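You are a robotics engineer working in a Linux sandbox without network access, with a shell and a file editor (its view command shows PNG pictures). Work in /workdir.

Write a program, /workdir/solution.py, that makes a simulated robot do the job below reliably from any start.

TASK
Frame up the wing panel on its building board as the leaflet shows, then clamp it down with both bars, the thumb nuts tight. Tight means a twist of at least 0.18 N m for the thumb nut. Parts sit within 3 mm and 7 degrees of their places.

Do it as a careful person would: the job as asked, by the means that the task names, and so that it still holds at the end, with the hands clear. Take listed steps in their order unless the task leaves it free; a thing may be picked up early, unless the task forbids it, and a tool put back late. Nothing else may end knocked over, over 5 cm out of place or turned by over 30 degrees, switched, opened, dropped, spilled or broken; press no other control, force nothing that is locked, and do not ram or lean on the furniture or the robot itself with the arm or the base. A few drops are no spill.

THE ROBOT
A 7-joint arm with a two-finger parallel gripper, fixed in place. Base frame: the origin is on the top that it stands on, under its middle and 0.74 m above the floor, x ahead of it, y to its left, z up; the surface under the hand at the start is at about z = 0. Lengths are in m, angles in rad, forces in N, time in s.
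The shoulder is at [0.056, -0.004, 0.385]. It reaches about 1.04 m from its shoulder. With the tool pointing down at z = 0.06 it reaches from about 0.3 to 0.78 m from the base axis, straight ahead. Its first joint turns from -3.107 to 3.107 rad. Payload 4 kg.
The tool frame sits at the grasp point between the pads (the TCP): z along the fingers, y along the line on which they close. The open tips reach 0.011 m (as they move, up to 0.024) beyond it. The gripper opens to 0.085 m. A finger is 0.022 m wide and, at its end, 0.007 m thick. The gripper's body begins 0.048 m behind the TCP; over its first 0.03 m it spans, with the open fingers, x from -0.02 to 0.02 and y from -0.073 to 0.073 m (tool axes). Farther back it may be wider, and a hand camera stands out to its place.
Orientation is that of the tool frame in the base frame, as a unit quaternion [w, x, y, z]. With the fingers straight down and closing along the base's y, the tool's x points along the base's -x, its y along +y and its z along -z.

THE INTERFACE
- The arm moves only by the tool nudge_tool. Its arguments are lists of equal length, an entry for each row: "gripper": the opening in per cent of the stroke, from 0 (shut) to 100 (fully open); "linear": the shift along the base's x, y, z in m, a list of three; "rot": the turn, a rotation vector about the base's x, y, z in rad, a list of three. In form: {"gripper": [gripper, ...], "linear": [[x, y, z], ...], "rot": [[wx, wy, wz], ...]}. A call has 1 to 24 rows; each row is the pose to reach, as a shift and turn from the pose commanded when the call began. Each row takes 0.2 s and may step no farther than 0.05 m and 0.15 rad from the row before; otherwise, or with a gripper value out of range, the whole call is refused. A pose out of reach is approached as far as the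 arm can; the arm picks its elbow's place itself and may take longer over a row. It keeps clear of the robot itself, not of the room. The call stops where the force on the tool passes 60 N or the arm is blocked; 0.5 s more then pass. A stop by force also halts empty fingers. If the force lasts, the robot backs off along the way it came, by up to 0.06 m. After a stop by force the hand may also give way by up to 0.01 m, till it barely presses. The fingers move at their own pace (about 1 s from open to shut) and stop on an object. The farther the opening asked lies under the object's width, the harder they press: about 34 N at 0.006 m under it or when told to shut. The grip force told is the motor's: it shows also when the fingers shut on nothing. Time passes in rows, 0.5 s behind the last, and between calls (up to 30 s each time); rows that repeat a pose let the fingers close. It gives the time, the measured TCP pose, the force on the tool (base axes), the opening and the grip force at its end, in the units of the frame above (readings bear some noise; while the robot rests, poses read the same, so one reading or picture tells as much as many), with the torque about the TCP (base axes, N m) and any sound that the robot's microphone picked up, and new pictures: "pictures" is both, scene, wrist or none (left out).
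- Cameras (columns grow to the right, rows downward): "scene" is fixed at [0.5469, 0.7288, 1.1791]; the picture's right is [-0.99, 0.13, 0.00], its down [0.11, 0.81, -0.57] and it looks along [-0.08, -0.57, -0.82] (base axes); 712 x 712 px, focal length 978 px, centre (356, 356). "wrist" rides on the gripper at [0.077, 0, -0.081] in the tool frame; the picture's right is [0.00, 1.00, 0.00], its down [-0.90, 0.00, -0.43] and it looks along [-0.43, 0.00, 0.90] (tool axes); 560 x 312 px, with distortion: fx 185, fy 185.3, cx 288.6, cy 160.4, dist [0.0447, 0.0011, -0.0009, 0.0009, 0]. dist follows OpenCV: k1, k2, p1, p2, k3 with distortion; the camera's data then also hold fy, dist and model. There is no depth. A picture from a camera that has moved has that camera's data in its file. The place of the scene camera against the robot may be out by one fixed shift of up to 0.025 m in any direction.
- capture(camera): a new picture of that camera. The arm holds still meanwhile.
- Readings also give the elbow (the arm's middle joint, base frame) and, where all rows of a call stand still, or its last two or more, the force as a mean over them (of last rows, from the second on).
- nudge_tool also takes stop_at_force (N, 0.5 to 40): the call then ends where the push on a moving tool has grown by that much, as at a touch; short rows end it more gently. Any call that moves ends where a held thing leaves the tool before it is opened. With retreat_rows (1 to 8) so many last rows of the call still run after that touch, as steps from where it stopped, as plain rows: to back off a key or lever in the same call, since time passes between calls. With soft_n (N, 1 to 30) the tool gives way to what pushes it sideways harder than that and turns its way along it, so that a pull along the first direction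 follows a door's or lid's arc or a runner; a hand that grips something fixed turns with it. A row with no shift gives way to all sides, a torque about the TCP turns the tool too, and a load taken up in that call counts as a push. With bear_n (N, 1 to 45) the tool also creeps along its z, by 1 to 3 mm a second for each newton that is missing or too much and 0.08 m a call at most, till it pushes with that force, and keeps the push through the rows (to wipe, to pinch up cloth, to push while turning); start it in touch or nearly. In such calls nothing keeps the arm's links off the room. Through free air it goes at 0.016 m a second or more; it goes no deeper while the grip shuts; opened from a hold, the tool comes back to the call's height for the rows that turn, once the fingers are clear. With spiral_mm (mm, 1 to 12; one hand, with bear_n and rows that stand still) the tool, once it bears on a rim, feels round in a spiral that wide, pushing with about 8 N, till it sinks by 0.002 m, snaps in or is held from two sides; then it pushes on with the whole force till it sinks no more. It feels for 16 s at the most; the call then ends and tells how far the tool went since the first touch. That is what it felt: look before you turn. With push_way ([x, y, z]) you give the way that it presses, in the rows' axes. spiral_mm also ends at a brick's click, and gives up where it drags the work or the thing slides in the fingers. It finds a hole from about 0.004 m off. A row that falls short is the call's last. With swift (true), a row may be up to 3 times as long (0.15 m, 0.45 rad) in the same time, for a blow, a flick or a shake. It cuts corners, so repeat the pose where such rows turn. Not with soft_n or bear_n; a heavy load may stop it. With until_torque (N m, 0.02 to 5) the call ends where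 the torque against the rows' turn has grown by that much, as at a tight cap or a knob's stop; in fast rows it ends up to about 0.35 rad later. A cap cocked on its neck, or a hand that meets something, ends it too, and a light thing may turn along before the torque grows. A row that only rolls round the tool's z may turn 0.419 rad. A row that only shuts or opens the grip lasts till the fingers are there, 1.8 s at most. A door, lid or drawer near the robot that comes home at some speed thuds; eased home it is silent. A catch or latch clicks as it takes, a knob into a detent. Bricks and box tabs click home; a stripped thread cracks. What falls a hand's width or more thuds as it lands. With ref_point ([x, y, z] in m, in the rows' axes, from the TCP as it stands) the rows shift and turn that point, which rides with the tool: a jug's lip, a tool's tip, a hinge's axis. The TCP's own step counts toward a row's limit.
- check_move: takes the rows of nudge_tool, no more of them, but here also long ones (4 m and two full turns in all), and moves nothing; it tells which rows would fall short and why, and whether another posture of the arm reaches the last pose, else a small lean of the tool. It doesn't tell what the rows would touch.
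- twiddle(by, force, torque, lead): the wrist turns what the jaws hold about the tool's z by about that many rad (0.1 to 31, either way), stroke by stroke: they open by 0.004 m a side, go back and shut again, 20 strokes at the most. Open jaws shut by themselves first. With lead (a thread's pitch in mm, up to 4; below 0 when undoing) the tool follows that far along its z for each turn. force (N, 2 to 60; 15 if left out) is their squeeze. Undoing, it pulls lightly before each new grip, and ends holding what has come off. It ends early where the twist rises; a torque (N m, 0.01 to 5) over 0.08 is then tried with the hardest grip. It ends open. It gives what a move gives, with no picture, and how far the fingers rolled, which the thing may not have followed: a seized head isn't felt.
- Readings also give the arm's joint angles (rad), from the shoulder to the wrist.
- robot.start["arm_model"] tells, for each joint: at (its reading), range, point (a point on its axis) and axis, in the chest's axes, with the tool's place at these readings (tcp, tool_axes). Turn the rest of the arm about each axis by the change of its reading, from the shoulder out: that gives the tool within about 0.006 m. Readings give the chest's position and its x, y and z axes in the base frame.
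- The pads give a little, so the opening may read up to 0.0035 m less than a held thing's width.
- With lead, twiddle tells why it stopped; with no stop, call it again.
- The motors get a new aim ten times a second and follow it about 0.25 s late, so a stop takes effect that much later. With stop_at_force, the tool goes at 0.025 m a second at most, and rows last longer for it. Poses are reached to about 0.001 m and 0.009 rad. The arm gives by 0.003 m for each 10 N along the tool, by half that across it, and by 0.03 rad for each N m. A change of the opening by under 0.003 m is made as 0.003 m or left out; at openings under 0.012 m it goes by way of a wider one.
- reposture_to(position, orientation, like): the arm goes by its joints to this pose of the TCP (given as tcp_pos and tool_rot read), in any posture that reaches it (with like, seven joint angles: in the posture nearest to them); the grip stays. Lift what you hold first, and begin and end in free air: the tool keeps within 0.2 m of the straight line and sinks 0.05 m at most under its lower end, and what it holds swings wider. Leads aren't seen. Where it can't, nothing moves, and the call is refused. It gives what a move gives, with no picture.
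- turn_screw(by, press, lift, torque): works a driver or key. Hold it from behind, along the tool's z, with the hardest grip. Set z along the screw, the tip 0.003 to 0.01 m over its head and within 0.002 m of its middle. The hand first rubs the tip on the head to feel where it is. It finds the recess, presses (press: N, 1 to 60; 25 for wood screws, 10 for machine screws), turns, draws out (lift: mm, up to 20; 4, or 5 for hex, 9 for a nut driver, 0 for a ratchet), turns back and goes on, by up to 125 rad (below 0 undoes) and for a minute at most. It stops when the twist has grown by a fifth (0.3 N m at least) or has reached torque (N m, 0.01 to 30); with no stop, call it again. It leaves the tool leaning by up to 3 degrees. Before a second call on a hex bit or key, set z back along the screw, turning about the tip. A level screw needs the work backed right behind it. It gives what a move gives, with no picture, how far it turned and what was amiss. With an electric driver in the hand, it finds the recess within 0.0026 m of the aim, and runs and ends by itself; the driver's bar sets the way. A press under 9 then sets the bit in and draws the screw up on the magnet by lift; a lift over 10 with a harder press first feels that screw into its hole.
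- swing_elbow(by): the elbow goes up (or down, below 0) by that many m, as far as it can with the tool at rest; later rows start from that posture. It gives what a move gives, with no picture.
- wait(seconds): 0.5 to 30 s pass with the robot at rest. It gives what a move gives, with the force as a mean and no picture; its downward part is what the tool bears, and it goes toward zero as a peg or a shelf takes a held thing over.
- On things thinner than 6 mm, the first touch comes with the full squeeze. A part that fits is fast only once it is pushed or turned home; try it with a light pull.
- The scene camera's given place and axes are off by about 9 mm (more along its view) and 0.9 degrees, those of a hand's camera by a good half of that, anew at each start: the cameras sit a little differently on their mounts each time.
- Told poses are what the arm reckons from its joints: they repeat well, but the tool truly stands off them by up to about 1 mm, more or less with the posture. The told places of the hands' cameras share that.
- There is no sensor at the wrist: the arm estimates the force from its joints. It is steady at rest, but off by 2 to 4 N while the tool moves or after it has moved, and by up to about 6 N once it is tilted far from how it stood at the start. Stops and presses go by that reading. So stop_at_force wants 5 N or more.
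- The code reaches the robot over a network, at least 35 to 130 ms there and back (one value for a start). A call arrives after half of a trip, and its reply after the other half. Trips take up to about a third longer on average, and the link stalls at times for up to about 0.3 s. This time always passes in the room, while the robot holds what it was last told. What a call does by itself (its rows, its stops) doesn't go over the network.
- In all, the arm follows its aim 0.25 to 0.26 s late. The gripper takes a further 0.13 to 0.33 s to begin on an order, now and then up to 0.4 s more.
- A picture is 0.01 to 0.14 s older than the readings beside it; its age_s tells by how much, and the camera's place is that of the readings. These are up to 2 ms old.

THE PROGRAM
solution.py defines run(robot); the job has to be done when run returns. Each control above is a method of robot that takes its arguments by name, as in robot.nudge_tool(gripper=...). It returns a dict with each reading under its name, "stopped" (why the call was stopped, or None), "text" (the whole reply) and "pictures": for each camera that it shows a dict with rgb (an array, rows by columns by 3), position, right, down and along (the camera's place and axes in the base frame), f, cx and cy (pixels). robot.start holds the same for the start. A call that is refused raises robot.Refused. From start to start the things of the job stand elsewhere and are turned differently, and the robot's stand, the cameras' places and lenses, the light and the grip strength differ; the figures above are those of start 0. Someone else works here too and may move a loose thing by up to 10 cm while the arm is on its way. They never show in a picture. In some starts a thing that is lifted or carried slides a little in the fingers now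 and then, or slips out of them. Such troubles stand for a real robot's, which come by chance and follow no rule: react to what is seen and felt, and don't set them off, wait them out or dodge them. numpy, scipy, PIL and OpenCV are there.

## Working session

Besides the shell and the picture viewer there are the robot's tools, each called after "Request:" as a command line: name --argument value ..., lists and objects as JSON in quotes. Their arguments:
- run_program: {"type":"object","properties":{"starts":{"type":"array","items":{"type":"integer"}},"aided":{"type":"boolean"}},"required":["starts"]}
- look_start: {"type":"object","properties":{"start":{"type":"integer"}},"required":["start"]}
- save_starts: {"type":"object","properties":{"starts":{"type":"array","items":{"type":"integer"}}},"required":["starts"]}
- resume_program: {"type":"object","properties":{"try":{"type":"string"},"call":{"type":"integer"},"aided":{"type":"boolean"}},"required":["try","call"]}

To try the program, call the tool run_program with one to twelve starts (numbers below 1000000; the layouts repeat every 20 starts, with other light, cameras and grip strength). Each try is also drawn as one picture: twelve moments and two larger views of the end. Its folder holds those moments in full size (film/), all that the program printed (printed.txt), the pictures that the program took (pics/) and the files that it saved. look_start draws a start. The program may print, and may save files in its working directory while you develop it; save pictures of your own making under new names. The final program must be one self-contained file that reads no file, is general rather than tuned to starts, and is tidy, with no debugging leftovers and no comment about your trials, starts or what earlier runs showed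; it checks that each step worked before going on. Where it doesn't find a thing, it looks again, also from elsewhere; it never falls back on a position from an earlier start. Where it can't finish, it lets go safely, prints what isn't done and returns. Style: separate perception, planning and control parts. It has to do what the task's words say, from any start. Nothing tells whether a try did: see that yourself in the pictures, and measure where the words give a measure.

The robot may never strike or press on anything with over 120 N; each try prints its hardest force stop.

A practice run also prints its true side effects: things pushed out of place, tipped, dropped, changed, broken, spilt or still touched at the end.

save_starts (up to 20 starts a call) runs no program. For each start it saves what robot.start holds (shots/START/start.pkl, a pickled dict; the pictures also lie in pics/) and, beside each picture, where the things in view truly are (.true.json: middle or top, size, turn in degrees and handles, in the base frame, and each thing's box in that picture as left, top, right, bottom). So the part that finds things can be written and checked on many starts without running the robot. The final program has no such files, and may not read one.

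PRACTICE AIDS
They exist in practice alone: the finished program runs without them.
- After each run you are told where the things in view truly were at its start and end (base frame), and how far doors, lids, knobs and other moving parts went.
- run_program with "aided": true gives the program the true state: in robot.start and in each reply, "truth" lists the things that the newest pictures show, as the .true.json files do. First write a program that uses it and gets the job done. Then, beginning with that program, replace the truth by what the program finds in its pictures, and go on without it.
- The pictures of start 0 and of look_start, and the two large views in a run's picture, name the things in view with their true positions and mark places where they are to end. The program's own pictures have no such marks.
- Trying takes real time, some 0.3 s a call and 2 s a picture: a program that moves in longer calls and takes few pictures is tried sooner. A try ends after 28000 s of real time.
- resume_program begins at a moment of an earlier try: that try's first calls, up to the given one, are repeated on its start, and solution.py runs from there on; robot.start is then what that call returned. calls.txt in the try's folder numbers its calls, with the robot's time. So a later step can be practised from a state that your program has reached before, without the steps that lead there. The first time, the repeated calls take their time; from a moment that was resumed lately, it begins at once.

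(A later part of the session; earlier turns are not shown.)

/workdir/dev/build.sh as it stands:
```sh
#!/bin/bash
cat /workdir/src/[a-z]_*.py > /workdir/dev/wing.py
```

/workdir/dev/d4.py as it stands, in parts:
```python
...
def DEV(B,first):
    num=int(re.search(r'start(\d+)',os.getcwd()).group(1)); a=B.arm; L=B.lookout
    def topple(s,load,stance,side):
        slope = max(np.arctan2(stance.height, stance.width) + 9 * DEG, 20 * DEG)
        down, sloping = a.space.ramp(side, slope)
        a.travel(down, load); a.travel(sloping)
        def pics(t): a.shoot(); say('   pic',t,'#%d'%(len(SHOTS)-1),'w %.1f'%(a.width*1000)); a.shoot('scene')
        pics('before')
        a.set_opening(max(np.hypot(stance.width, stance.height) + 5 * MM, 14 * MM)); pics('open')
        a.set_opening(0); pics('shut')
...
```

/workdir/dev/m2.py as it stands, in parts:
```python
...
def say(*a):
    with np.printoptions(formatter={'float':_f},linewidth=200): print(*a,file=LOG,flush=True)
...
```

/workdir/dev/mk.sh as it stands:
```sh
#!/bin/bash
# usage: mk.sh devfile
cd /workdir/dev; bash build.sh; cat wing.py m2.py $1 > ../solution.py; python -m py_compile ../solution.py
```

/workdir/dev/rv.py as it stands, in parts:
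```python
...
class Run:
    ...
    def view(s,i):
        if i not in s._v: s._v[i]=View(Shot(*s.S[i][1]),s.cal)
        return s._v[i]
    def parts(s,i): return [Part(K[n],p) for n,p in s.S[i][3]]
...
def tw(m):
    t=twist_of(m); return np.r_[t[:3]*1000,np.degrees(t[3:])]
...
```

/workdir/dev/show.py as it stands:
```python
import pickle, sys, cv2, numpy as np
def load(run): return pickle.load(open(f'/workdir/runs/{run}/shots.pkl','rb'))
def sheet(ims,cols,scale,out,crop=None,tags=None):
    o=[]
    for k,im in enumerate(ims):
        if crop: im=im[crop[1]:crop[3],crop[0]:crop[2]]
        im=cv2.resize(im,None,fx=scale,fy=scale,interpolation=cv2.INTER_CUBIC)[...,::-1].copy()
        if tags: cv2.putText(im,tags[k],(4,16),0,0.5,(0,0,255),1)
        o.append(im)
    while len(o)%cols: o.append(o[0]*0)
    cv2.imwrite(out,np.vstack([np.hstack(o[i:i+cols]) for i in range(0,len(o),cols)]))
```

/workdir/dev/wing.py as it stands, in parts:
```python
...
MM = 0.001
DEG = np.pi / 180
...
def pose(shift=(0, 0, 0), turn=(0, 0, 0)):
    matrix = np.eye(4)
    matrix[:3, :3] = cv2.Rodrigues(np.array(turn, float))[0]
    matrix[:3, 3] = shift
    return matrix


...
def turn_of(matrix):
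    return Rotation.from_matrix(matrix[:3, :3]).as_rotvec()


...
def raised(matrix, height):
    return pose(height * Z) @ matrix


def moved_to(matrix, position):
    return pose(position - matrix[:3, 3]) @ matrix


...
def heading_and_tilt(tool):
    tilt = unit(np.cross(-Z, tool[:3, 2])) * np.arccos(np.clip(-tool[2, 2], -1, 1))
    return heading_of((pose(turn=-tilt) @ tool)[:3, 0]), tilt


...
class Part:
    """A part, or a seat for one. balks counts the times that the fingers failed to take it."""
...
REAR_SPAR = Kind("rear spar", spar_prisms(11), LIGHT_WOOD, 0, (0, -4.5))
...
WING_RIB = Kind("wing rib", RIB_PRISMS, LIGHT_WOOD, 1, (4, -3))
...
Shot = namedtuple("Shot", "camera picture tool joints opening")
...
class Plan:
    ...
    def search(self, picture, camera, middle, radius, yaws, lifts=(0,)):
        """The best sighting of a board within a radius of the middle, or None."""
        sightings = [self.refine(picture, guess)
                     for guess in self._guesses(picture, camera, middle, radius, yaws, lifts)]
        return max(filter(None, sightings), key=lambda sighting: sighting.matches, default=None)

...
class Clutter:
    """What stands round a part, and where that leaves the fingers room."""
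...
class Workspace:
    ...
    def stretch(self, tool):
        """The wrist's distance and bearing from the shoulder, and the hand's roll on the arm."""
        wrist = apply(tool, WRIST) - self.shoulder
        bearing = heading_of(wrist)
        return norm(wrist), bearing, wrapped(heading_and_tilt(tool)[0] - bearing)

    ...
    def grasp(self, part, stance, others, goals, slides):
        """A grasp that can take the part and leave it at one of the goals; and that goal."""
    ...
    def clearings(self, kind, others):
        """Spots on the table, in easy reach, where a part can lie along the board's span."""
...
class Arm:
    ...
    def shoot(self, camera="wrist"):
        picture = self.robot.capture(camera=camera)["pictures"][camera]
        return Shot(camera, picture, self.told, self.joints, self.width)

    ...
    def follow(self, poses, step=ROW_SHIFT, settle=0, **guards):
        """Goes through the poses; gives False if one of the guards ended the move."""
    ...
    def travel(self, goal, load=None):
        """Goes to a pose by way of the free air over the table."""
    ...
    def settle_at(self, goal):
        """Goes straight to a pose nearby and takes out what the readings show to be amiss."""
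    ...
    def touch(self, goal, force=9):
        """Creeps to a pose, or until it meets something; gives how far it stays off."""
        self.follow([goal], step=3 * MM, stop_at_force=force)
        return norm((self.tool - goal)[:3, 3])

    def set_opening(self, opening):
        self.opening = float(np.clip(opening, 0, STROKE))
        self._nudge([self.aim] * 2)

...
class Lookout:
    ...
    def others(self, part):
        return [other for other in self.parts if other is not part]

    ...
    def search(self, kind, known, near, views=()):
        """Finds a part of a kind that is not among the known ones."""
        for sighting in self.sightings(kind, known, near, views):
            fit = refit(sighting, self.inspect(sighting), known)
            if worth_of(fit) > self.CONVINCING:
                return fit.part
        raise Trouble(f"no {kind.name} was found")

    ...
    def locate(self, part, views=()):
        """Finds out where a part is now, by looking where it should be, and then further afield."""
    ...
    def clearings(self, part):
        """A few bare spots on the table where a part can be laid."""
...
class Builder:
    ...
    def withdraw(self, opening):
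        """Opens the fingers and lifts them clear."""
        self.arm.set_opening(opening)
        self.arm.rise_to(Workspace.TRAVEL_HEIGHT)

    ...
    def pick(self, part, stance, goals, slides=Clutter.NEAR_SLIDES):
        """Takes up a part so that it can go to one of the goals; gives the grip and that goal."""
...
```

```bash
cd /workdir/dev; cat vw.py | head -30; python vw.py 1.3 024_3:114 024_4:50 024_3:116 024_3:118; for s in 1 2 5 7 10; do echo == $s; grep -v "settled\|^  File\|^    \+[a-z~^]\|^Trace\|ramp joints\|CLEARING\|fit pick\|nudge_tool\|SEARCH" ../runs/024_start$s/log.txt | cut -c1-130 | sed 's/true-est/T-E/' | awk '/^1 wing/{w=1} !w || /pinch|DROPPED|END|HOME|GAVEUP|^[0-9]/' | head -60; done
```

```text
# vw.py run:i,run:i ... : sheet of raw pictures
import sys
from rv import *
ims=[]; runs={}
for a in sys.argv[2:]:
    n,i=a.split(':'); n=n.replace('_','_start')
    if n not in runs: runs={n:Run(n)}
    im=runs[n].S[int(i)][1][1]['rgb']; s=float(sys.argv[1])*312/im.shape[0]
    im=cv2.resize(im,None,fx=s,fy=s,interpolation=cv2.INTER_CUBIC); im=cv2.copyMakeBorder(im,0,0,0,int(560*float(sys.argv[1]))-im.shape[1],0) if im.shape[1]<int(560*float(sys.argv[1])) else im
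    ims.append(cv2.putText(im.copy(),a,(5,15),0,0.5,(255,0,0),1))
sheet(ims,3 if float(sys.argv[1])<1.3 else 2,1,'/workdir/v/a.png')
== 1
found 20 leaflet [282.0 218.0] board [-0.5 0.2 0.7 0.0 -0.0 0.0]
0 leading edge call 65 t 115.2
   grasp [-20.1 150.3 17.9] [4.0 -0.0 18.2 -180.0 0.0 0.0 13.0]
   touch [0.6 -0.5 -0.7] [-1.0 0.1 -1.7]  call 70
   shut 5.9
   fit locate #34 0.00 0 [-225.0 -135.0 3.0 -90.0 0.0 0.0] stance 1 T-E [0.2 -18.6 -0.0] yaw 0.0 tilt 90.0
   fit locate #42 1.00 236 [-224.4 -153.7 3.8 90.0 0.3 0.3] stance 3 T-E [-0.5 0.1 -0.8] yaw -0.4 tilt 90.0
   grasp [-224.4 -153.7 3.8] [0.0 20.2 -0.0 -179.6 -0.0 -0.0 21.5]
   touch [-0.2 -0.4 0.5] [-0.6 0.0 -0.3]  call 116
   shut 10.5
   pic before #44 w 10.5
   pic open #46 w 17.0
   shut 0.0
   pic shut #48 w 0.0
   DROPPED it slid off the pad call 131
   shut 0.0
   fit locate #54 0.11 16 [-254.9 -75.1 235.4 -84.5 115.7 -48.0] stance 1 T-E [-141.8 -172.5 124.6] yaw -0.2 tilt 6.0
   DROPPED the arm fell short of its aim call 160
   DROPPED the arm fell short of its aim call 161
   ! reposture_to None 
 GAVEUP Trouble('no leading edge was found')
1 wing rib call 266 t 454.4
   END True
   HOME [-0.1 -0.4 0.3 0.0 -0.0 -0.1]
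2 wing rib call 304 t 510.7
   DROPPED the arm fell short of its aim call 323
   pinch 19.0 asked 17.5 got 19.2 force 3.4
   DROPPED the part slipped out of the fingers call 332
   pinch 19.0 asked 0.0 got 0.0 force 24.8
   DROPPED the fingers did not shut on the part call 362
   pinch 19.0 asked 17.5 got 18.9 force 4.5
   DROPPED the part slipped out of the fingers call 375
   pinch 19.0 asked 0.0 got 2.8 force 30.4
   END False
== 2
found 20 leaflet [280.0 216.0] board [0.3 0.5 0.1 -0.0 0.0 -0.1]
0 top stringer call 63 t 109.0
   grasp [-20.2 216.8 16.1] [5.7 -0.0 19.5 -180.0 -0.0 5.0 9.0]
   touch [-0.3 -0.1 -0.1] [-1.2 -1.9 0.7]  call 68
   shut 4.7
   fit locate #34 0.76 141 [-119.7 -186.4 3.6 -0.0 -0.0 -1.6] stance 0 T-E [0.2 -0.4 0.4] yaw -0.4 tilt 0.0
   END True
   grasp [-119.7 -186.4 3.6] [4.0 -0.0 19.5 178.4 -0.0 -0.0 16.0]
   touch [0.3 0.0 0.6] [-2.8 -3.1 3.2]  call 87
   shut 4.7
   DROPPED the part slipped out of the fingers call 89
 GAVEUP Setback('the part slipped out of the fingers')
1 wing rib call 91 t 171.9
   pinch 19.0 asked 17.5 got 19.2 force 5.4
   DROPPED the part slipped out of the fingers call 111
   pinch 19.0 asked 17.5 got 18.9 force 4.9
   DROPPED the part slipped out of the fingers call 140
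   pinch 19.0 asked 17.5 got 19.2 force 4.9
   DROPPED the part slipped out of the fingers call 171
   pinch 19.0 asked 17.5 got 18.9 force 5.3
   DROPPED the part slipped out of the fingers call 198
   END False
2 wing rib call 218 t 356.0
   pinch 19.0 asked 17.5 got 19.2 force 4.9
   END True
   HOME [-0.3 0.0 0.3 -0.0 0.0 0.1]
== 5
found 21 leaflet [288.0 226.0] board [0.2 0.2 0.6 0.0 0.0 -0.0]
0 bar call 70 t 118.9
   grasp [-315.0 194.7 16.1] [0.0 0.0 22.2 -180.0 -0.0 -0.0 25.0]
   DROPPED the arm fell short of its aim call 71
   DROPPED the arm fell short of its aim call 72
   ! reposture_to None 
   touch [-0.5 0.4 -0.2] [1.8 0.0 2.2]  call 77
   shut 14.0
   fit locate #32 0.99 258 [-155.4 -140.5 3.7 -0.0 0.0 -88.3] stance 0 
   END True
   grasp [-155.4 -140.5 3.7] [0.0 0.0 22.2 -178.3 -0.0 0.0 25.0]
   touch [0.2 0.1 -0.1] [1.7 -0.2 0.6]  call 92
   shut 14.0
   held #34 [-0.1 0.5 0.0 0.0 -0.0 -0.0] 
   touch [-0.0 -0.0 0.3] [3.0 0.4 2.7]  call 98
   fit locate #36 0.96 152 [-315.1 194.7 16.2 0.0 -0.0 -90.3] stance 0 
   HOME [0.0 -0.1 0.0 0.0 0.0 -0.3]
1 wing rib call 104 t 209.9
   pinch 19.0 asked 17.5 got 19.1 force 4.1
   DROPPED the part slipped out of the fingers call 125
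   pinch 19.0 asked 17.5 got 19.1 force 4.9
   DROPPED the part slipped out of the fingers call 151
   pinch 19.0 asked 17.5 got 18.7 force 5.1
   DROPPED the part slipped out of the fingers call 176
   pinch 19.0 asked 17.5 got 19.1 force 4.8
   DROPPED the part slipped out of the fingers call 201
   END False
2 wing rib call 223 t 387.5
   pinch 19.0 asked 0.0 got 0.0 force 27.7
   DROPPED the fingers did not shut on the part call 251
   pinch 19.0 asked 17.5 got 19.1 force 7.6
   END True
   DROPPED the arm fell short of its aim call 298
   DROPPED the arm fell short of its aim call 301
 GAVEUP FellShort('the arm fell short of its aim')
== 7
found 20 leaflet [280.0 248.0] board [-0.0 -0.3 1.0 -0.0 -0.0 0.0]
0 leading edge call 62 t 99.7
   grasp [-19.9 151.5 15.6] [4.0 -0.0 18.2 180.0 -0.0 -0.0 13.0]
   touch [0.8 0.1 -0.4] [2.4 1.2 0.8]  call 79
   shut 6.0
   fit locate #40 1.00 188 [-259.7 -132.6 3.2 90.0 -0.0 -0.0] stance 3 T-E [-0.5 0.7 -0.2] yaw 0.1 tilt 90.0
   grasp [-259.7 -132.6 3.2] [0.0 20.2 -0.0 179.9 -0.0 0.0 21.5]
   touch [0.5 0.3 -0.1] [2.1 2.0 0.7]  call 96
   shut 10.4
   pic before #42 w 10.4
   pic open #44 w 17.2
   shut 4.4
   pic shut #46 w 4.4
   touch [1.0 0.5 0.7] [1.1 2.0 2.3]  call 114
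   shut 10.0
   fit locate #52 0.97 214 [-259.7 -135.3 1.3 105.6 -0.0 -0.0] stance 3 T-E [-0.5 0.4 1.7] yaw 0.0 tilt 90.0
   grasp [-259.7 -135.3 1.3] [0.0 21.9 -0.0 180.0 0.6 -0.0 22.7]
   touch [0.1 0.1 -0.1] [-0.4 -1.3 0.7]  call 131
   shut 9.6
   DROPPED the part slipped out of the fingers call 135
   shut 0.0
   fit locate #58 0.04 6 [-448.8 -33.4 274.8 21.2 -29.2 -102.4] stance 0 T-E [-82.4 25.5 -271.8] yaw 2.5 tilt 90.0
 GAVEUP Trouble('no leading edge was found')
1 wing rib call 267 t 422.6
   DROPPED the part slipped out of the fingers call 291
   pinch 19.0 asked 17.5 got 19.2 force 4.8
   DROPPED the part slipped out of the fingers call 307
   pinch 19.0 asked 17.5 got 18.8 force 4.4
   DROPPED the part slipped out of the fingers call 335
   pinch 19.0 asked 17.5 got 19.2 force 4.4
   DROPPED the part slipped out of the fingers call 360
   END False
2 wing rib call 379 t 576.1
   DROPPED the part slipped out of the fingers call 404
   pinch 19.0 asked 17.5 got 19.2 force 4.5
   DROPPED the part slipped out of the fingers call 417
 GAVEUP Trouble('no wing rib was found')
== 10
found 20 leaflet [278.0 226.0] board [-0.0 -0.2 0.7 -0.0 0.0 -0.0]
0 tip block call 64 t 105.2
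   grasp [262.2 170.4 16.9] [-0.0 22.0 23.6 90.1 -0.0 -0.0 48.1]
   touch [0.1 0.4 0.4] [0.8 -0.9 1.3]  call 71
   shut 36.0
   fit locate #32 0.00 0 [-120.0 -170.0 5.0 -0.0 -0.0 -90.0] stance 0 T-E [6.9 50.4 -0.0] yaw 9.0 tilt 180.0
   fit locate #38 0.88 141 [-112.9 -119.5 5.2 -117.6 -136.3 0.0] stance 2 T-E [-0.2 -0.1 -0.2] yaw 0.6 tilt 180.0
   grasp [-112.9 -119.5 5.2] [-0.1 11.0 -16.6 -171.6 -0.0 0.0 43.8]
   touch [0.2 -0.8 -0.1] [-0.6 2.0 1.6]  call 115
   shut 36.5
   touch [1.1 0.4 0.9] [-0.5 -0.6 3.5]  call 118
   fit locate #42 0.96 263 [-119.0 -170.1 5.4 126.5 128.1 0.0] stance 2 T-E [-0.4 0.3 -0.4] yaw 0.3 tilt 180.0
   grasp [-119.0 -170.1 5.4] [0.1 -1.0 -16.6 -179.3 -0.0 -0.0 48.1]
   touch [-0.1 -0.9 0.5] [0.2 -0.3 1.4]  call 132
   shut 36.8
   pic before #44 w 36.8
   pic open #46 w 43.5
   shut 9.6
   pic shut #48 w 9.6
   touch [-0.0 0.3 2.3] [-0.5 -2.1 4.1]  call 150
   shut 9.9
   fit locate #52 0.99 269 [-120.9 -171.0 18.4 68.1 70.9 -70.7] stance 3 T-E [0.0 -0.2 -0.4] yaw -0.1 tilt 90.0
   grasp [-120.9 -171.0 18.4] [-4.8 -1.0 0.0 -179.8 -0.0 2.1 21.0]
   touch [0.4 -0.1 0.9] [-0.6 -1.8 3.4]  call 165
   shut 9.9
   touch [0.1 -0.1 -0.1] [1.6 -0.3 2.3]  call 168
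   fit locate #56 0.97 252 [-119.7 -168.8 5.5 0.0 -0.0 -90.7] stance 0 T-E [-0.4 -0.4 -0.5] yaw -0.3 tilt 0.0
   END True
 GAVEUP NoGrasp('the tip block cannot be taken from where it lies')
1 wing rib call 178 t 326.2
   DROPPED the part slipped out of the fingers call 186
 GAVEUP Setback('the part slipped out of the fingers')
2 wing rib call 188 t 341.8
   pinch 19.0 asked 17.5 got 17.9 force 4.4
   DROPPED the part slipped out of the fingers call 215
   pinch 19.0 asked 17.5 got 19.2 force 6.6
   DROPPED the part slipped out of the fingers call 242
   pinch 19.0 asked 17.5 got 19.2 force 6.9
   DROPPED the part slipped out of the fingers call 267
   DROPPED the part slipped out of the fingers call 291
   END False
```

View /workdir/v/a.png

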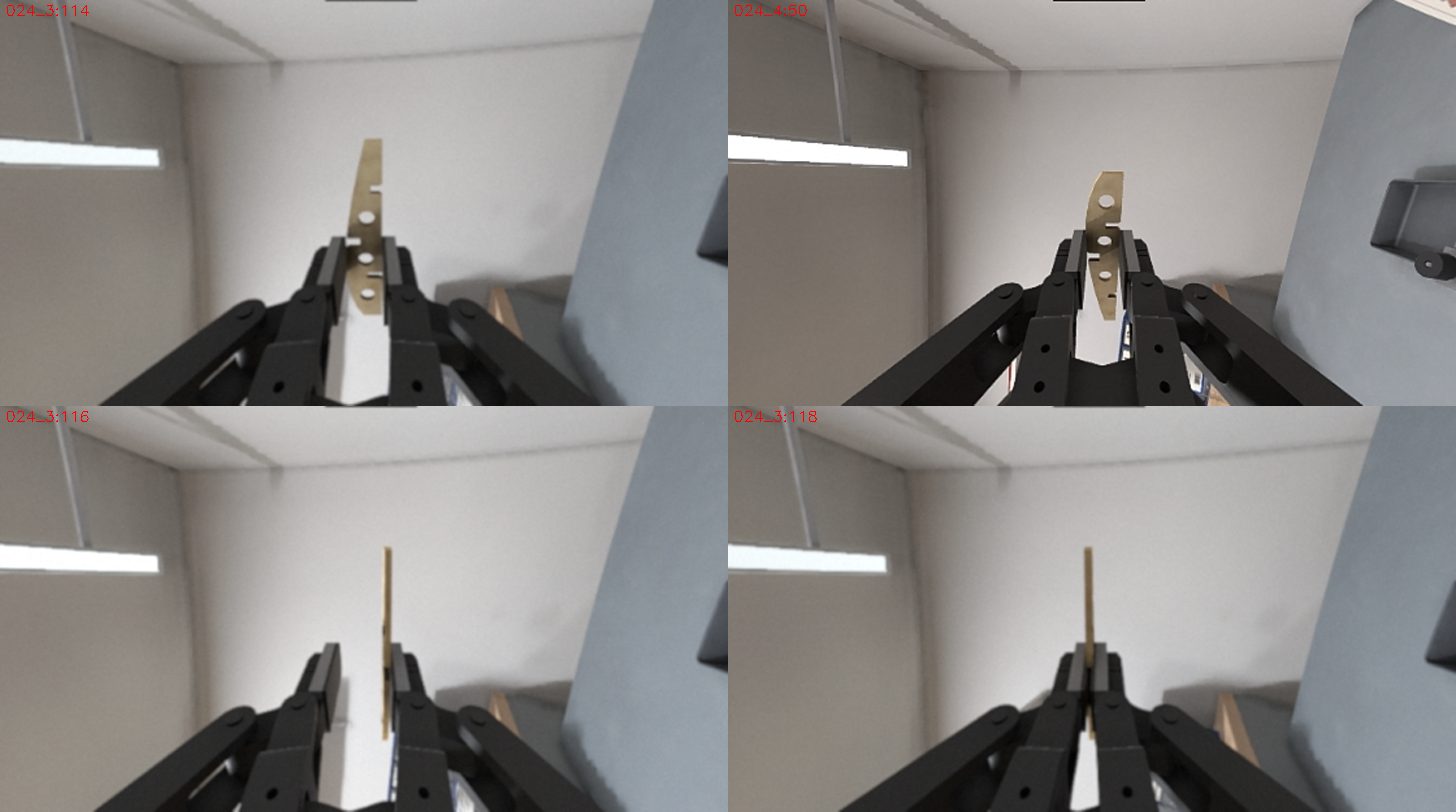

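```bash
cd /workdir/runs; ls 024_start5; sed -n '68,75p;296,303p' 024_start5/calls.txt | cut -c1-420; echo; sed -n '322,325p' 024_start1/calls.txt | cut -c1-400; tail -22 024_start5/log.txt | cut -c1-170
```

```text
calls.txt
film
film.png
log.txt
pics
printed.txt
shots.pkl
solution.py
stateend.pkl
68 118.9 s nudge_tool
69 119.0 s capture
70 124.3 s capture
71 140.3 s nudge_tool
72 141.5 s nudge_tool
73 161.3 s reposture_to
74 165.0 s nudge_tool
75 165.1 s capture
296 514.7 s nudge_tool
297 518.9 s nudge_tool
298 519.8 s nudge_tool
299 522.5 s nudge_tool
300 525.6 s reposture_to
301 532.7 s nudge_tool
302 534.5 s nudge_tool
303 535.3 s nudge_tool

322 547.3 s nudge_tool
323 551.4 s nudge_tool
324 554.2 s nudge_tool
325 565.7 s reposture_to
   shut 2.7
   pic shut #94 w 2.7
   touch [-0.7 -0.4 1.3] [2.6 0.9 4.1]  call 280
   shut 2.7
   fit locate #98 0.94 204 [472.8 111.2 9.7 0.0 -0.0 90.0] stance 0 true-est [1.0 -0.3 0.3] yaw 0.0 tilt 0.0
   END True
   grasp [472.8 111.2 9.7] [-0.0 4.0 21.1 180.0 0.0 -0.0 14.0]
   fit pick #99 0.96 67 [-0.1 -1.5 -0.0 0.0 0.0 -0.0] true-est [-0.5 -0.2 0.3] yaw 0.1 tilt 0.0
   settled [0.2 0.1 0.1 0.1 -0.0 0.0]
   touch [-0.6 -0.2 0.3] [3.9 1.0 1.0]  call 295
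   shut 2.7
   DROPPED the arm fell short of its aim call 298
   ! reposture_to None 
   DROPPED the arm fell short of its aim call 301
  File "solution.py", line 1891, in g
    r=f(*a,**k); after(r,*a,**k); return r
  File "solution.py", line 1388, in travel
    self.follow(route(), settle=1)
    ~~~~~~~~~~~^^^^^^^^^^^^^^^^^^^
  File "solution.py", line 1371, in follow
    raise FellShort("the arm fell short of its aim")
 GAVEUP FellShort('the arm fell short of its aim')
```

```bash
cd /workdir/dev; cat rv.py; cat t32.py
```

```text
# load a run of the real program
import pickle,cv2,numpy as np,os
from wing import *
from show import sheet
np.set_printoptions(precision=2,suppress=True,linewidth=200)
K={s.kind.name:s.kind for s in SEATS}
class Run:
    def __init__(s,name):
        s.name=name; d=s.state=pickle.load(open(f'/workdir/runs/{name}/stateend.pkl','rb'))
        s.chain=Chain(d['start']); s.cal=Calibration(s.chain,None); s.cal.__dict__.update(d['cal']); s.TB=d['TB']
        s.S=pickle.load(open(f'/workdir/runs/{name}/shots.pkl','rb')); s._v={}
        s.space=Workspace(s.chain,s.cal.board,d['leaflet'])
        s.space.racks=racks_under([Part(K[n],p) for n,p in d.get('home') or next(x[3] for x in s.S if x[3])])
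    def view(s,i):
        if i not in s._v: s._v[i]=View(Shot(*s.S[i][1]),s.cal)
        return s._v[i]
    def parts(s,i): return [Part(K[n],p) for n,p in s.S[i][3]]
    def truth(s,i):
        t=s.S[i][2]; t=t['things'] if isinstance(t,dict) else t
        return [(x['name'],apply(inv(s.TB),x['centre'])*1000,x['yaw']-np.degrees(heading_of(s.TB[:3,0])),x['tilt']) for x in t]
def tw(m):
    t=twist_of(m); return np.r_[t[:3]*1000,np.degrees(t[3:])]
def overlay(view,part,others,scale=3,reach=2.5,centre=None,size=None,paint=False):
    im=view.picture['rgb']
    if paint: im=np.dstack([np.clip(view.paints[part.kind.paint]*600+60,0,255).astype(np.uint8)]*3)
    im=cv2.resize(im,None,fx=scale,fy=scale,interpolation=cv2.INTER_CUBIC).copy()
    o=Outline(view,part,Surroundings(others,part.kind.paint))
    if len(o.points):
        pl,sh,_=o.measure(part.pose,reach); px=view.project(apply(part.pose,o.points))[0]
        out=unit(view.project(apply(part.pose,o.points+0.2*MM*o.outward))[0]-px)
        for p,d,s_,n in zip(px,pl,sh,out):
            a=((p+0.5)*scale-0.5); b=((p+d*n+0.5)*scale-0.5)
            cv2.circle(im,tuple(np.int32(a*8)),10,(0,200,0) if s_ else (255,0,255),-1,cv2.LINE_AA,3)
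            if s_: cv2.line(im,tuple(np.int32(a*8)),tuple(np.int32(b*8)),(255,0,0),1,cv2.LINE_AA,3)
    if centre is not None:
        c=(view.project(np.array(centre))[0]*scale).astype(int); w,h=size
        im=cv2.copyMakeBorder(im,h,h,w,w,0)[np.clip(c[1],0,im.shape[0])+h//2:,np.clip(c[0],0,im.shape[1])+w//2:][:h,:w]
    return im
from rv import *
import time,sys
for name in '023_0 023_1 023_2 023_3 022_4 022_5 022_6 022_7 022_8 019_9 023_10 023_11 022_12 022_13 019_14 022_15 022_16 019_17 019_18 022_19'.split():
    R=Run(name.replace('_','_start')); first=next(i for i,x in enumerate(R.S) if x[3]); P=R.parts(first); seated=[]
    out=[]; t=time.time()
    TV=[R.view(i) for i in range(first) if R.S[i][1][0]=='wrist'][1:]
    cl=[]
    for kind in (MAIN_SPAR,WING_RIB):
        sp=(s for s in R.space.clearings(kind,P) if is_bare(TV,s,(kind.length/2+15*MM,35*MM)))
        f=list(itertools.islice(sp,4)); cl.append('%d %s'%(len(f),f[0][:2]*1000 if f else ''))
    t1=time.time()-t; t=time.time()
    for i,seat in enumerate(SEATS):
        p=min((q for q in P if q.kind is seat.kind and q not in seated),key=lambda q:norm(q.middle-seat.middle))
        goals=[seat.pose@t_ for t_ in p.kind.symmetries]
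        if p.kind is TIP_BLOCK: goals=[raised(seat.pose,0.0065)]
        if p.kind is NUT: goals=[raised(seat.pose,0.0065)@pose(turn=a*Z) for a in np.arange(0,360,30)*DEG]
        try:
            g,goal=R.space.grasp(p,p.kind.upright,[q for q in P if q is not p],goals,Clutter.NEAR_SLIDES)
            out.append('%.0f'%(np.degrees(norm(heading_and_tilt(g.pick)[1])))+('c%.0f'%g.bite.cost if g.bite.cost else ''))
        except NoGrasp: out.append('%d:NONE'%i)
        p.pose=seat.pose; seated.append(p)
    print(name,' '.join(out),'%.1fs'%(time.time()-t),'|',*cl,'%.1fs'%t1,flush=True)
```

```bash
cd /workdir/dev; cat > t46.py <<'E'
from rv import *
R=Run('024_start5')
print('shoulder',R.space.shoulder*1000)
for i in range(24,33):
    s=Shot(*R.S[i][1]); 
    if s.camera!='wrist': print(i,'scene'); continue
    t=R.view(i).tool; h,tl=heading_and_tilt(t); sp=R.space.stretch(t)
    print(i,t[:3,3]*1000,'head %.0f'%np.degrees(h),np.degrees(tl),'span %.3f bear %.0f roll %.0f'%(sp[0],*np.degrees(sp[1:])),np.degrees(s.joints).round())
for i in range(96,100):
    s=Shot(*R.S[i][1]); 
    t=R.view(i).tool; h,tl=heading_and_tilt(t); sp=R.space.stretch(t)
    print(i,t[:3,3]*1000,'head %.0f'%np.degrees(h),np.degrees(tl),'span %.3f bear %.0f roll %.0f'%(sp[0],*np.degrees(sp[1:])),np.degrees(s.joints).round())
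print(R.chain.limits)
P=R.parts(29)
for p in P: print(p.kind.name,tw(p.pose))
print(R.state['start'].keys())
E
python t46.py; grep -n "grasp \[" ../runs/024_start5/log.txt | tail -3;  sed -n '60,74p' ../runs/024_start5/calls.txt
```

```text
shoulder [ 277.59 -219.3   384.27]
24 [-219.58  159.24  125.93] head 90 [ 0.07 -0.12  0.  ] span 0.627 bear 143 roll -53 [  -4.   62.  -26.   63. -153.  -61.  112.]
25 [-340.26  139.43  126.32] head 90 [ 0.07 -0.12  0.  ] span 0.717 bear 150 roll -60 [  10.   77.  -30.   25. -151.  -81.  113.]
26 [-339.1     8.97  125.94] head 90 [ 0.08 -0.13  0.  ] span 0.660 bear 160 roll -70 [  15.   66.  -27.   52. -153.  -67.   97.]
27 [-239.61    9.31  125.94] head 90 [ 0.18 -0.08  0.  ] span 0.568 bear 156 roll -66 [   7.   55.  -26.   79. -152.  -52.   94.]
28 scene
29 [-315.06  194.83   68.06] head -180 [ 0.01  0.17 -0.  ] span 0.722 bear 145 roll 35 [ 8. 81. -9. 22.  9. 77. 33.]
30 [-155.64 -114.67  100.33] head 180 [-69.66  -0.08   0.  ] span 0.612 bear 138 roll 42 [-12.  83. -32.  67. -17.  83.  48.]
31 [-114.26 -225.07  130.85] head 180 [ 0.23 -0.05  0.  ] span 0.396 bear -179 roll -1 [ 63.  38.  24. 117. -29.  30.  27.]
32 [-114.3   -44.7   130.84] head 180 [ 0.2  -0.04  0.  ] span 0.432 bear 156 roll 24 [ 36.  41.  22. 110. -26.  34.  48.]
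96 [478.39 108.6  100.48] head 180 [ 0.06 -0.01  0.  ] span 0.385 bear 58 roll 121 [-97.  45. -29. 118.  46.  29.  78.]
97 [515.04  19.45 135.73] head 180 [ 0.07 -0.01  0.  ] span 0.342 bear 45 roll 135 [-106.   35.  -21.  126.   31.   24.  105.]
98 [515.82 199.07 135.05] head 180 [ 0.06 -0.02  0.  ] span 0.485 bear 60 roll 120 [-89.  46. -23.  98.  25.  41.  98.]
99 [469.22 109.51  60.76] head 180 [ 0.05 -0.02  0.  ] span 0.381 bear 60 roll 120 [-84.  47. -12. 119.  33.  17.  89.]
[[-3.05  3.05]
 [-2.2   2.2 ]
 [-3.05  3.05]
 [ 0.03  2.53]
 [-3.05  3.05]
 [-2.04  2.04]
 [-3.05  3.05]]
bar [-315.01  194.73   16.11    0.     -0.    -89.98]
bar [-314.83  144.79   16.31    0.     -0.    -89.99]
main spar [ -3.89 173.06  20.13  -0.     0.     0.02]
rear spar [ -3.71 194.49  18.67  -0.     0.     0.07]
trailing edge [-20.25 247.12  15.62   0.     0.     0.01]
leading edge [-20.25 149.93  18.45  -0.     0.     0.01]
top stringer [-20.05 216.82  16.57   0.    -0.    -0.01]
tip block [279.31 171.04  17.09  -0.    -0.     0.41]
root rib [-325.05   30.83   17.72    0.     -0.      0.08]
root rib [-271.19   30.54   17.42    0.     -0.     -0.05]
root rib [-56.16 166.     0.67   0.    -0.   -90.31]
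wing rib [-352.58   30.16   17.44   -0.     -0.     -0.1 ]
wing rib [324.9   30.42  18.    -0.    -0.    -0.12]
wing rib [-244.4    30.32   17.57   -0.     -0.     -0.06]
wing rib [351.77  30.44  18.05  -0.    -0.     0.03]
wing rib [297.64  30.35  18.19  -0.     0.    -0.2 ]
wing rib [243.94  30.26  17.93  -0.     0.    -0.15]
wing rib [270.84  30.28  18.28  -0.     0.     0.01]
wing rib [-297.88   30.21   18.57   -0.     -0.     -0.09]
thumb nut [408.48  10.42   6.77   0.     0.     0.28]
thumb nut [401.23 189.27   6.89  -0.     0.     2.39]
dict_keys(['stopped', 'text', 'time_s', 'tcp_pos', 'tool_rot', 'force', 'torque', 'width', 'grasp_force', 'joint angles', 'elbow', 'chest position', 'chest axes', 'arm_model'])
86:   grasp [475.1 117.2 2.1] [21.5 -3.6 0.0 0.3 -0.0 -0.0 30.0]
95:   grasp [479.5 122.4 1.9] [21.5 -3.6 0.0 3.5 -0.0 -0.0 30.0]
109:   grasp [472.8 111.2 9.7] [-0.0 4.0 21.1 180.0 0.0 -0.0 14.0]
60 108.1 s capture
61 110.3 s nudge_tool
62 110.4 s capture
63 112.8 s nudge_tool
64 113.0 s capture
65 114.8 s swing_elbow
66 116.6 s nudge_tool
67 116.7 s capture
68 118.9 s nudge_tool
69 119.0 s capture
70 124.3 s capture
71 140.3 s nudge_tool
72 141.5 s nudge_tool
73 161.3 s reposture_to
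74 165.0 s nudge_tool
```

View /workdir/runs/024_start1/film.png

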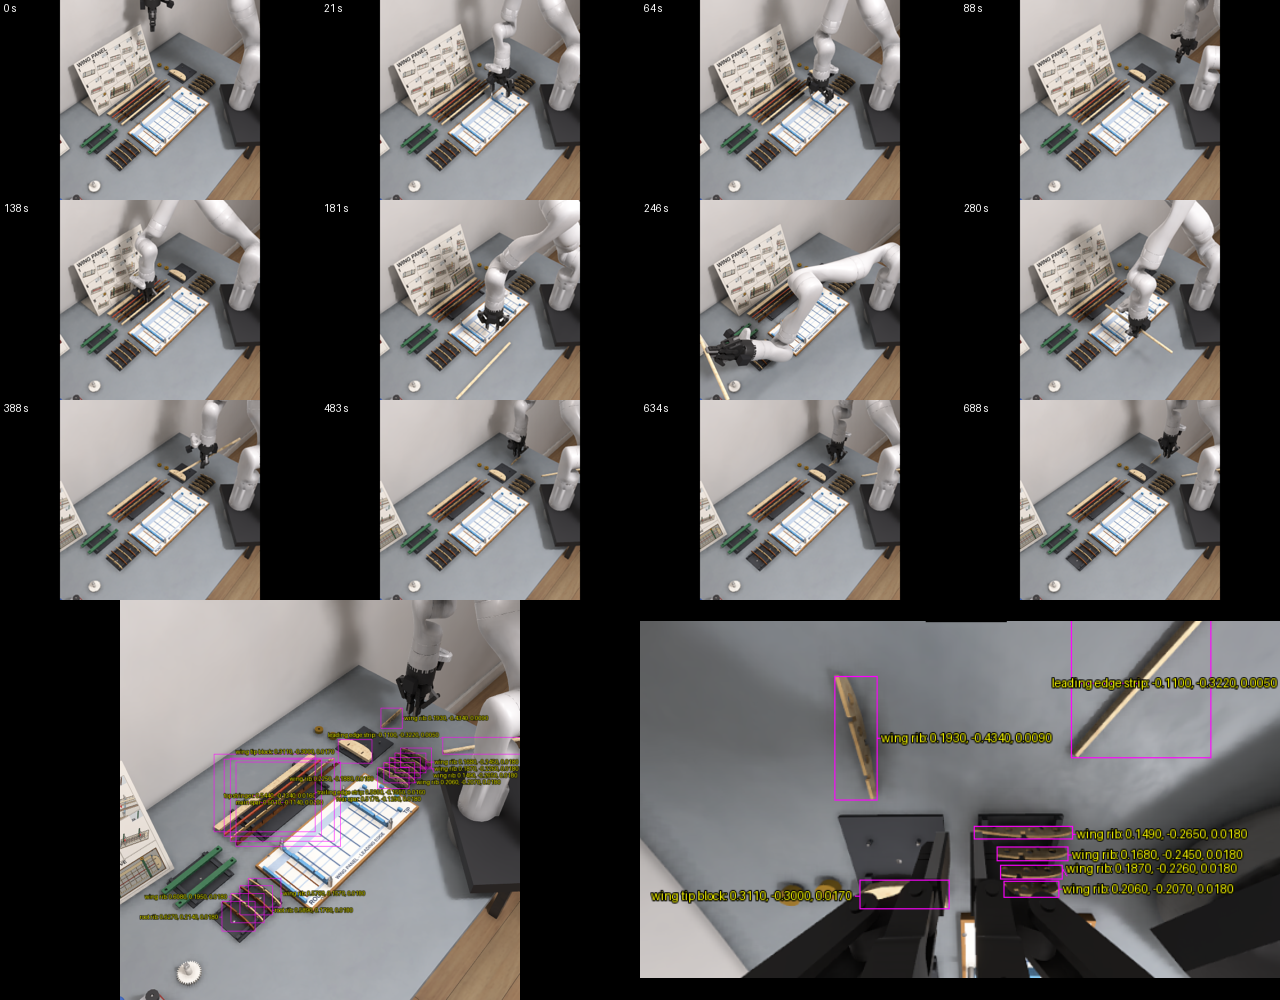

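```bash
cd /workdir/dev; cat > d5.py <<'E'
RESUME=None
def DEV(B,first):
    num=int(re.search(r'start(\d+)',os.getcwd()).group(1)); a=B.arm; L=B.lookout
    kind=REAR_SPAR if num%4==3 else WING_RIB
    STATE['tag']=0
    part=[p for p in L.parts if p.kind is kind][0]
    spot=L.clearings(part)[0]; level=pose(spot+25*MM*Z)
    roll=pose(turn=(35 if num%2 else -35)*DEG*kind.axis)
    grip,goal=B.pick(part,kind.upright,[level@pose(turn=(kind.along*np.pi/2+y)*Z)@roll for y in (0,np.pi)])
    a.travel(goal@grip,Part(kind,inv(grip))); B.withdraw(kind.width+0.025); part.pose=moved_to(goal,np.r_[goal[:2,3],0.005])
    V=[(0,1.5),(0,4.5),(0,99),(1.5,1.5),(1.5,4.5),(1.5,99),(3,1.5),(3,99)]
    V=V[num%8:]+V[:num%8]
    for press,under in V:
        try:
            L.locate(part); st=part.stance
            if st is kind.upright: say('upright'); return
            flat=pose(spot+1.5*MM*Z,-turn_of(st.turn))
            goals=[pose(spot,(kind.along*np.pi/2+y)*Z)@pose(1.5*MM*Z,-turn_of(st.turn)) for y in (0,np.pi)]
            g,goal=a.space.grasp(part,st,L.others(part),goals,Clutter.NEAR_SLIDES)
            a.opening=round(g.bite.opening,3); a.travel(raised(g.pick,0.02)); a.settle_at(raised(g.pick,0.015))
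            a.touch(raised(g.pick,-0.007),6); z0=(a.tool-g.pick)[2,3]*1000; f0=a.reading['force'][2]
            if press: a.follow([raised(a.tool,-press*MM)],settle=1)
            z1=(a.tool-g.pick)[2,3]*1000; f1=a.reading['force'][2]
            a.set_opening(max(g.bite.width-under*MM,0)); r=a.reading
            msg='TRIAL press %.1f under %.1f | touch z %.1f f %.1f | pressed z %.1f f %.1f | shut w %.1f gf %.1f fz %.1f'%(press,under,z0,f0,z1,f1,r['width']*1000,r['grasp_force'],r['force'][2])
            try:
                stage='slow'; a.follow([raised(g.pick,0.012)],step=3*MM,settle=2); a.shoot(); msg+=' #%d w %.1f'%(len(SHOTS)-1,a.width*1000)
                stage='fast'; a.follow([raised(g.pick,0.12)],settle=1)
                stage='side'; a.follow([pose((0,0.0,0.12))@g.pick@pose(turn=0.5*Y),raised(g.pick,0.12)],settle=1); a.shoot()
                a.follow([raised(goal@g.grip,0.02)],settle=1); a.touch(goal@g.grip,6); stage='OK'; part.pose=goal
            except Setback: pass
            say(msg,stage); B.withdraw(0.03)
        except Trouble as e: say('GAVEUP',repr(e)); return
E
bash mk.sh d5.py && echo built
```

```text
built
```

Request:
run_program --starts '[0,2,3,5]'

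```text
start 0: the program ran to its end; ended at 150 s after 82 calls; force stops 0; side effects: none; picture: runs/025_start0/film.png
truly, at the start (base frame, m): leading edge strip middle [0.496, -0.086, 0.017], turned -135.0 degrees; main spar middle [0.501, -0.114, 0.02], turned -135.0 degrees; rear spar middle [0.517, -0.129, 0.018], turned -135.0 degrees; top stringer middle [0.544, -0.134, 0.016], turned -135.0 degrees; trailing edge strip middle [0.565, -0.155, 0.016], turned -135.0 degrees; root rib middle [0.627, 0.214, 0.018], turned -135.0 degrees; root rib middle [0.589, 0.176, 0.018], turned -135.0 degrees; wing rib middle [0.646, 0.233, 0.018], turned -135.0 degrees; wing rib middle [0.608, 0.195, 0.018], turned -135.0 degrees; wing rib middle [0.57, 0.157, 0.018], turned -135.0 degrees; wing rib middle [0.225, -0.188, 0.018], turned -135.0 degrees; wing rib middle [0.206, -0.207, 0.018], turned -135.0 degrees; wing rib middle [0.187, -0.226, 0.018], turned -135.0 degrees; wing rib middle [0.168, -0.246, 0.018], turned -135.0 degrees; wing rib middle [0.149, -0.265, 0.018], turned -135.0 degrees; wing tip block middle [0.311, -0.3, 0.017], turned -135.0 degrees
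truly, at the end (base frame, m): leading edge strip middle [0.496, -0.086, 0.017], turned -135.0 degrees; main spar middle [0.501, -0.114, 0.02], turned -135.0 degrees; rear spar middle [0.517, -0.129, 0.018], turned -135.0 degrees; top stringer middle [0.544, -0.134, 0.016], turned -135.0 degrees; trailing edge strip middle [0.565, -0.155, 0.016], turned -135.0 degrees; root rib middle [0.627, 0.214, 0.018], turned -135.0 degrees; root rib middle [0.589, 0.176, 0.018], turned -135.0 degrees; wing rib middle [0.646, 0.233, 0.018], turned -135.0 degrees; wing rib middle [0.608, 0.195, 0.018], turned -135.0 degrees; wing rib middle [0.57, 0.157, 0.018], turned -135.0 degrees; wing rib middle [0.225, -0.188, 0.018], turned -135.0 degrees; wing rib middle [0.206, -0.207, 0.018], turned -135.0 degrees; wing rib middle [0.187, -0.226, 0.018], turned -135.0 degrees; wing rib middle [0.168, -0.246, 0.018], turned -135.0 degrees; wing rib middle [0.197, -0.434, 0.01], turned -46.0 degrees; wing tip block middle [0.311, -0.3, 0.017], turned -135.0 degrees

start 2: the program ran to its end; ended at 124 s after 69 calls; force stops 0; side effects: none; picture: runs/025_start2/film.png
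truly, at the start (base frame, m): leading edge strip middle [0.567, -0.016, 0.017], turned -135.0 degrees; main spar middle [0.572, -0.043, 0.02], turned -135.0 degrees; rear spar middle [0.583, -0.064, 0.018], turned -135.0 degrees; top stringer middle [0.614, -0.063, 0.016], turned -135.0 degrees; trailing edge strip middle [0.636, -0.084, 0.016], turned -135.0 degrees; root rib middle [0.698, 0.285, 0.018], turned -135.0 degrees; root rib middle [0.66, 0.247, 0.018], turned -135.0 degrees; wing rib middle [0.717, 0.304, 0.018], turned -135.0 degrees; wing rib middle [0.679, 0.266, 0.018], turned -135.0 degrees; wing rib middle [0.641, 0.228, 0.018], turned -135.0 degrees; wing rib middle [0.296, -0.118, 0.018], turned -135.0 degrees; wing rib middle [0.277, -0.137, 0.018], turned -135.0 degrees; wing rib middle [0.258, -0.156, 0.018], turned -135.0 degrees; wing rib middle [0.238, -0.175, 0.018], turned -135.0 degrees; wing rib middle [0.219, -0.194, 0.018], turned -135.0 degrees; wing tip block middle [0.388, -0.224, 0.017], turned -139.0 degrees
truly, at the end (base frame, m): leading edge strip middle [0.567, -0.016, 0.017], turned -135.0 degrees; main spar middle [0.572, -0.043, 0.02], turned -135.0 degrees; rear spar middle [0.583, -0.064, 0.018], turned -135.0 degrees; top stringer middle [0.614, -0.063, 0.016], turned -135.0 degrees; trailing edge strip middle [0.636, -0.084, 0.016], turned -135.0 degrees; root rib middle [0.698, 0.285, 0.018], turned -135.0 degrees; root rib middle [0.66, 0.247, 0.018], turned -135.0 degrees; wing rib middle [0.717, 0.304, 0.018], turned -135.0 degrees; wing rib middle [0.679, 0.266, 0.018], turned -135.0 degrees; wing rib middle [0.641, 0.228, 0.018], turned -135.0 degrees; wing rib middle [0.296, -0.118, 0.018], turned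 -135.0 degrees; wing rib middle [0.277, -0.137, 0.018], turned -135.0 degrees; wing rib middle [0.258, -0.156, 0.018], turned -135.0 degrees; wing rib middle [0.238, -0.175, 0.018], turned -135.0 degrees; wing rib middle [0.219, -0.194, 0.018], turned -135.0 degrees; wing tip block middle [0.388, -0.224, 0.017], turned -139.0 degrees
FAILED at 0 Setback('the part slipped out of the fingers')

start 3: the program ran to its end; ended at 165 s after 98 calls; force stops 0; side effects: none; picture: runs/025_start3/film.png
truly, at the start (base frame, m): leading edge strip middle [0.412, 0.19, 0.017], turned -90.0 degrees; main spar middle [0.435, 0.174, 0.02], turned -90.0 degrees; rear spar middle [0.457, 0.174, 0.018], turned -90.0 degrees; top stringer middle [0.479, 0.19, 0.016], turned -90.0 degrees; trailing edge strip middle [0.509, 0.19, 0.016], turned -90.0 degrees; root rib middle [0.292, 0.495, 0.018], turned -90.0 degrees; root rib middle [0.292, 0.441, 0.018], turned -90.0 degrees; wing rib middle [0.292, 0.522, 0.018], turned -90.0 degrees; wing rib middle [0.292, 0.468, 0.018], turned -90.0 degrees; wing rib middle [0.292, 0.414, 0.018], turned -90.0 degrees; wing rib middle [0.292, -0.074, 0.018], turned -90.0 degrees; wing rib middle [0.292, -0.101, 0.018], turned -90.0 degrees; wing rib middle [0.292, -0.128, 0.018], turned -90.0 degrees; wing rib middle [0.292, -0.155, 0.018], turned -90.0 degrees; wing rib middle [0.292, -0.182, 0.018], turned -90.0 degrees; wing tip block middle [0.431, -0.102, 0.017], turned -90.0 degrees
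truly, at the end (base frame, m): leading edge strip middle [0.412, 0.19, 0.017], turned -90.0 degrees; main spar middle [0.435, 0.174, 0.02], turned -90.0 degrees; rear spar middle [0.13, 0.465, 0.006], turned -91.0 degrees; top stringer middle [0.479, 0.19, 0.016], turned -90.0 degrees; trailing edge strip middle [0.509, 0.19, 0.016], turned -90.0 degrees; root rib middle [0.292, 0.495, 0.018], turned -90.0 degrees; root rib middle [0.292, 0.441, 0.018], turned -90.0 degrees; wing rib middle [0.292, 0.522, 0.018], turned -90.0 degrees; wing rib middle [0.292, 0.468, 0.018], turned -90.0 degrees; wing rib middle [0.292, 0.414, 0.018], turned -90.0 degrees; wing rib middle [0.292, -0.074, 0.018], turned -90.0 degrees; wing rib middle [0.292, -0.101, 0.018], turned -90.0 degrees; wing rib middle [0.292, -0.128, 0.018], turned -90.0 degrees; wing rib middle [0.292, -0.155, 0.018], turned -90.0 degrees; wing rib middle [0.292, -0.182, 0.018], turned -90.0 degrees; wing tip block middle [0.431, -0.102, 0.017], turned -90.0 degrees

start 5: the program ran to its end; ended at 194 s after 113 calls; force stops 0; side effects: none; picture: runs/025_start5/film.png
truly, at the start (base frame, m): leading edge strip middle [0.532, -0.051, 0.017], turned -135.0 degrees; main spar middle [0.537, -0.078, 0.02], turned -135.0 degrees; rear spar middle [0.552, -0.094, 0.018], turned -135.0 degrees; top stringer middle [0.579, -0.098, 0.016], turned -135.0 degrees; trailing edge strip middle [0.6, -0.119, 0.016], turned -135.0 degrees; root rib middle [0.663, 0.25, 0.018], turned -135.0 degrees; root rib middle [0.625, 0.211, 0.018], turned -135.0 degrees; wing rib middle [0.682, 0.269, 0.018], turned -135.0 degrees; wing rib middle [0.644, 0.23, 0.018], turned -135.0 degrees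; wing rib middle [0.605, 0.192, 0.018], turned -135.0 degrees; wing rib middle [0.26, -0.153, 0.018], turned -135.0 degrees; wing rib middle [0.241, -0.172, 0.018], turned -135.0 degrees; wing rib middle [0.222, -0.191, 0.018], turned -135.0 degrees; wing rib middle [0.203, -0.21, 0.018], turned -135.0 degrees; wing rib middle [0.184, -0.229, 0.018], turned -135.0 degrees; wing tip block middle [0.334, -0.277, 0.017], turned -135.0 degrees
truly, at the end (base frame, m): leading edge strip middle [0.532, -0.051, 0.017], turned -135.0 degrees; main spar middle [0.537, -0.078, 0.02], turned -135.0 degrees; rear spar middle [0.552, -0.094, 0.018], turned -135.0 degrees; top stringer middle [0.579, -0.098, 0.016], turned -135.0 degrees; trailing edge strip middle [0.6, -0.119, 0.016], turned -135.0 degrees; root rib middle [0.663, 0.25, 0.018], turned -135.0 degrees; root rib middle [0.625, 0.211, 0.018], turned -135.0 degrees; wing rib middle [0.471, 0.233, 0.002], turned -167.0 degrees; wing rib middle [0.644, 0.23, 0.018], turned -135.0 degrees; wing rib middle [0.605, 0.192, 0.018], turned -135.0 degrees; wing rib middle [0.26, -0.153, 0.018], turned -135.0 degrees; wing rib middle [0.241, -0.172, 0.018], turned -135.0 degrees; wing rib middle [0.222, -0.191, 0.018], turned -135.0 degrees; wing rib middle [0.203, -0.21, 0.018], turned -135.0 degrees; wing rib middle [0.184, -0.229, 0.018], turned -135.0 degrees; clamp bar middle [0.737, 0.161, 0.016], turned -45.0 degrees
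```

```bash
cd /workdir/dev; for s in 0 2 3 5; do echo == $s; grep  "TRIAL\|upright\|GAVE\|DROPPED\|locate" ../runs/025_start$s/log.txt | cut -c1-190 ; done; cat ../runs/025_start2/log.txt | head -12 | cut -c1-150
```

```text
== 0
   fit locate #31 0.93 137 [437.6 184.5 9.8 -0.0 0.0 88.7] stance 0 
upright
== 2
   DROPPED the part slipped out of the fingers call 69
== 3
   fit locate #39 0.92 163 [-294.6 -132.6 5.7 -0.0 0.0 -0.4] stance 0 
upright
== 5
   fit locate #31 0.93 138 [-155.7 -142.3 1.9 73.2 -66.7 73.2] stance 1 
   DROPPED the part slipped out of the fingers call 93
TRIAL press 1.5 under 99.0 | touch z 0.1 f 1.5 | pressed z -0.1 f 3.4 | shut w 19.1 gf 38.0 fz 7.3 #32 w 19.1 side
   fit locate #34 0.00 0 [-155.7 -142.3 9.5 0.0 -0.0 95.4] stance 0 
   fit locate #40 0.96 85 [-177.3 -93.3 1.7 69.0 -69.5 69.0] stance 1 
GAVEUP NoGrasp('the wing rib cannot be taken from where it lies')
found 20 leaflet [280.0 214.0] board [0.0 -0.0 0.0 0.0 0.0 -0.0]
   CLEARING [-120.0 -170.0 0.0] 4
   grasp [-353.0 30.0 16.5] [-0.0 3.2 21.5 90.0 2.5 -0.0 14.0]
   fit pick #29 1.00 70 [0.9 -1.1 -0.1 0.0 -0.0 0.0] 
   settled [-0.3 0.1 0.0 -0.2 0.1 0.0]
   touch [0.3 -0.7 -0.3] [0.3 -0.7 0.8]  call 67
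   shut 2.8
   ! nudge_tool stopped in row 5: the held thing left the tool; the commanded pose is now the measured one 
   DROPPED the part slipped out of the fingers call 69
  File "solution.py", line 1383, in travel
    self.follow(route(), settle=1)
    ~~~~~~~~~~~^^^^^^^^^^^^^^^^^^^
```

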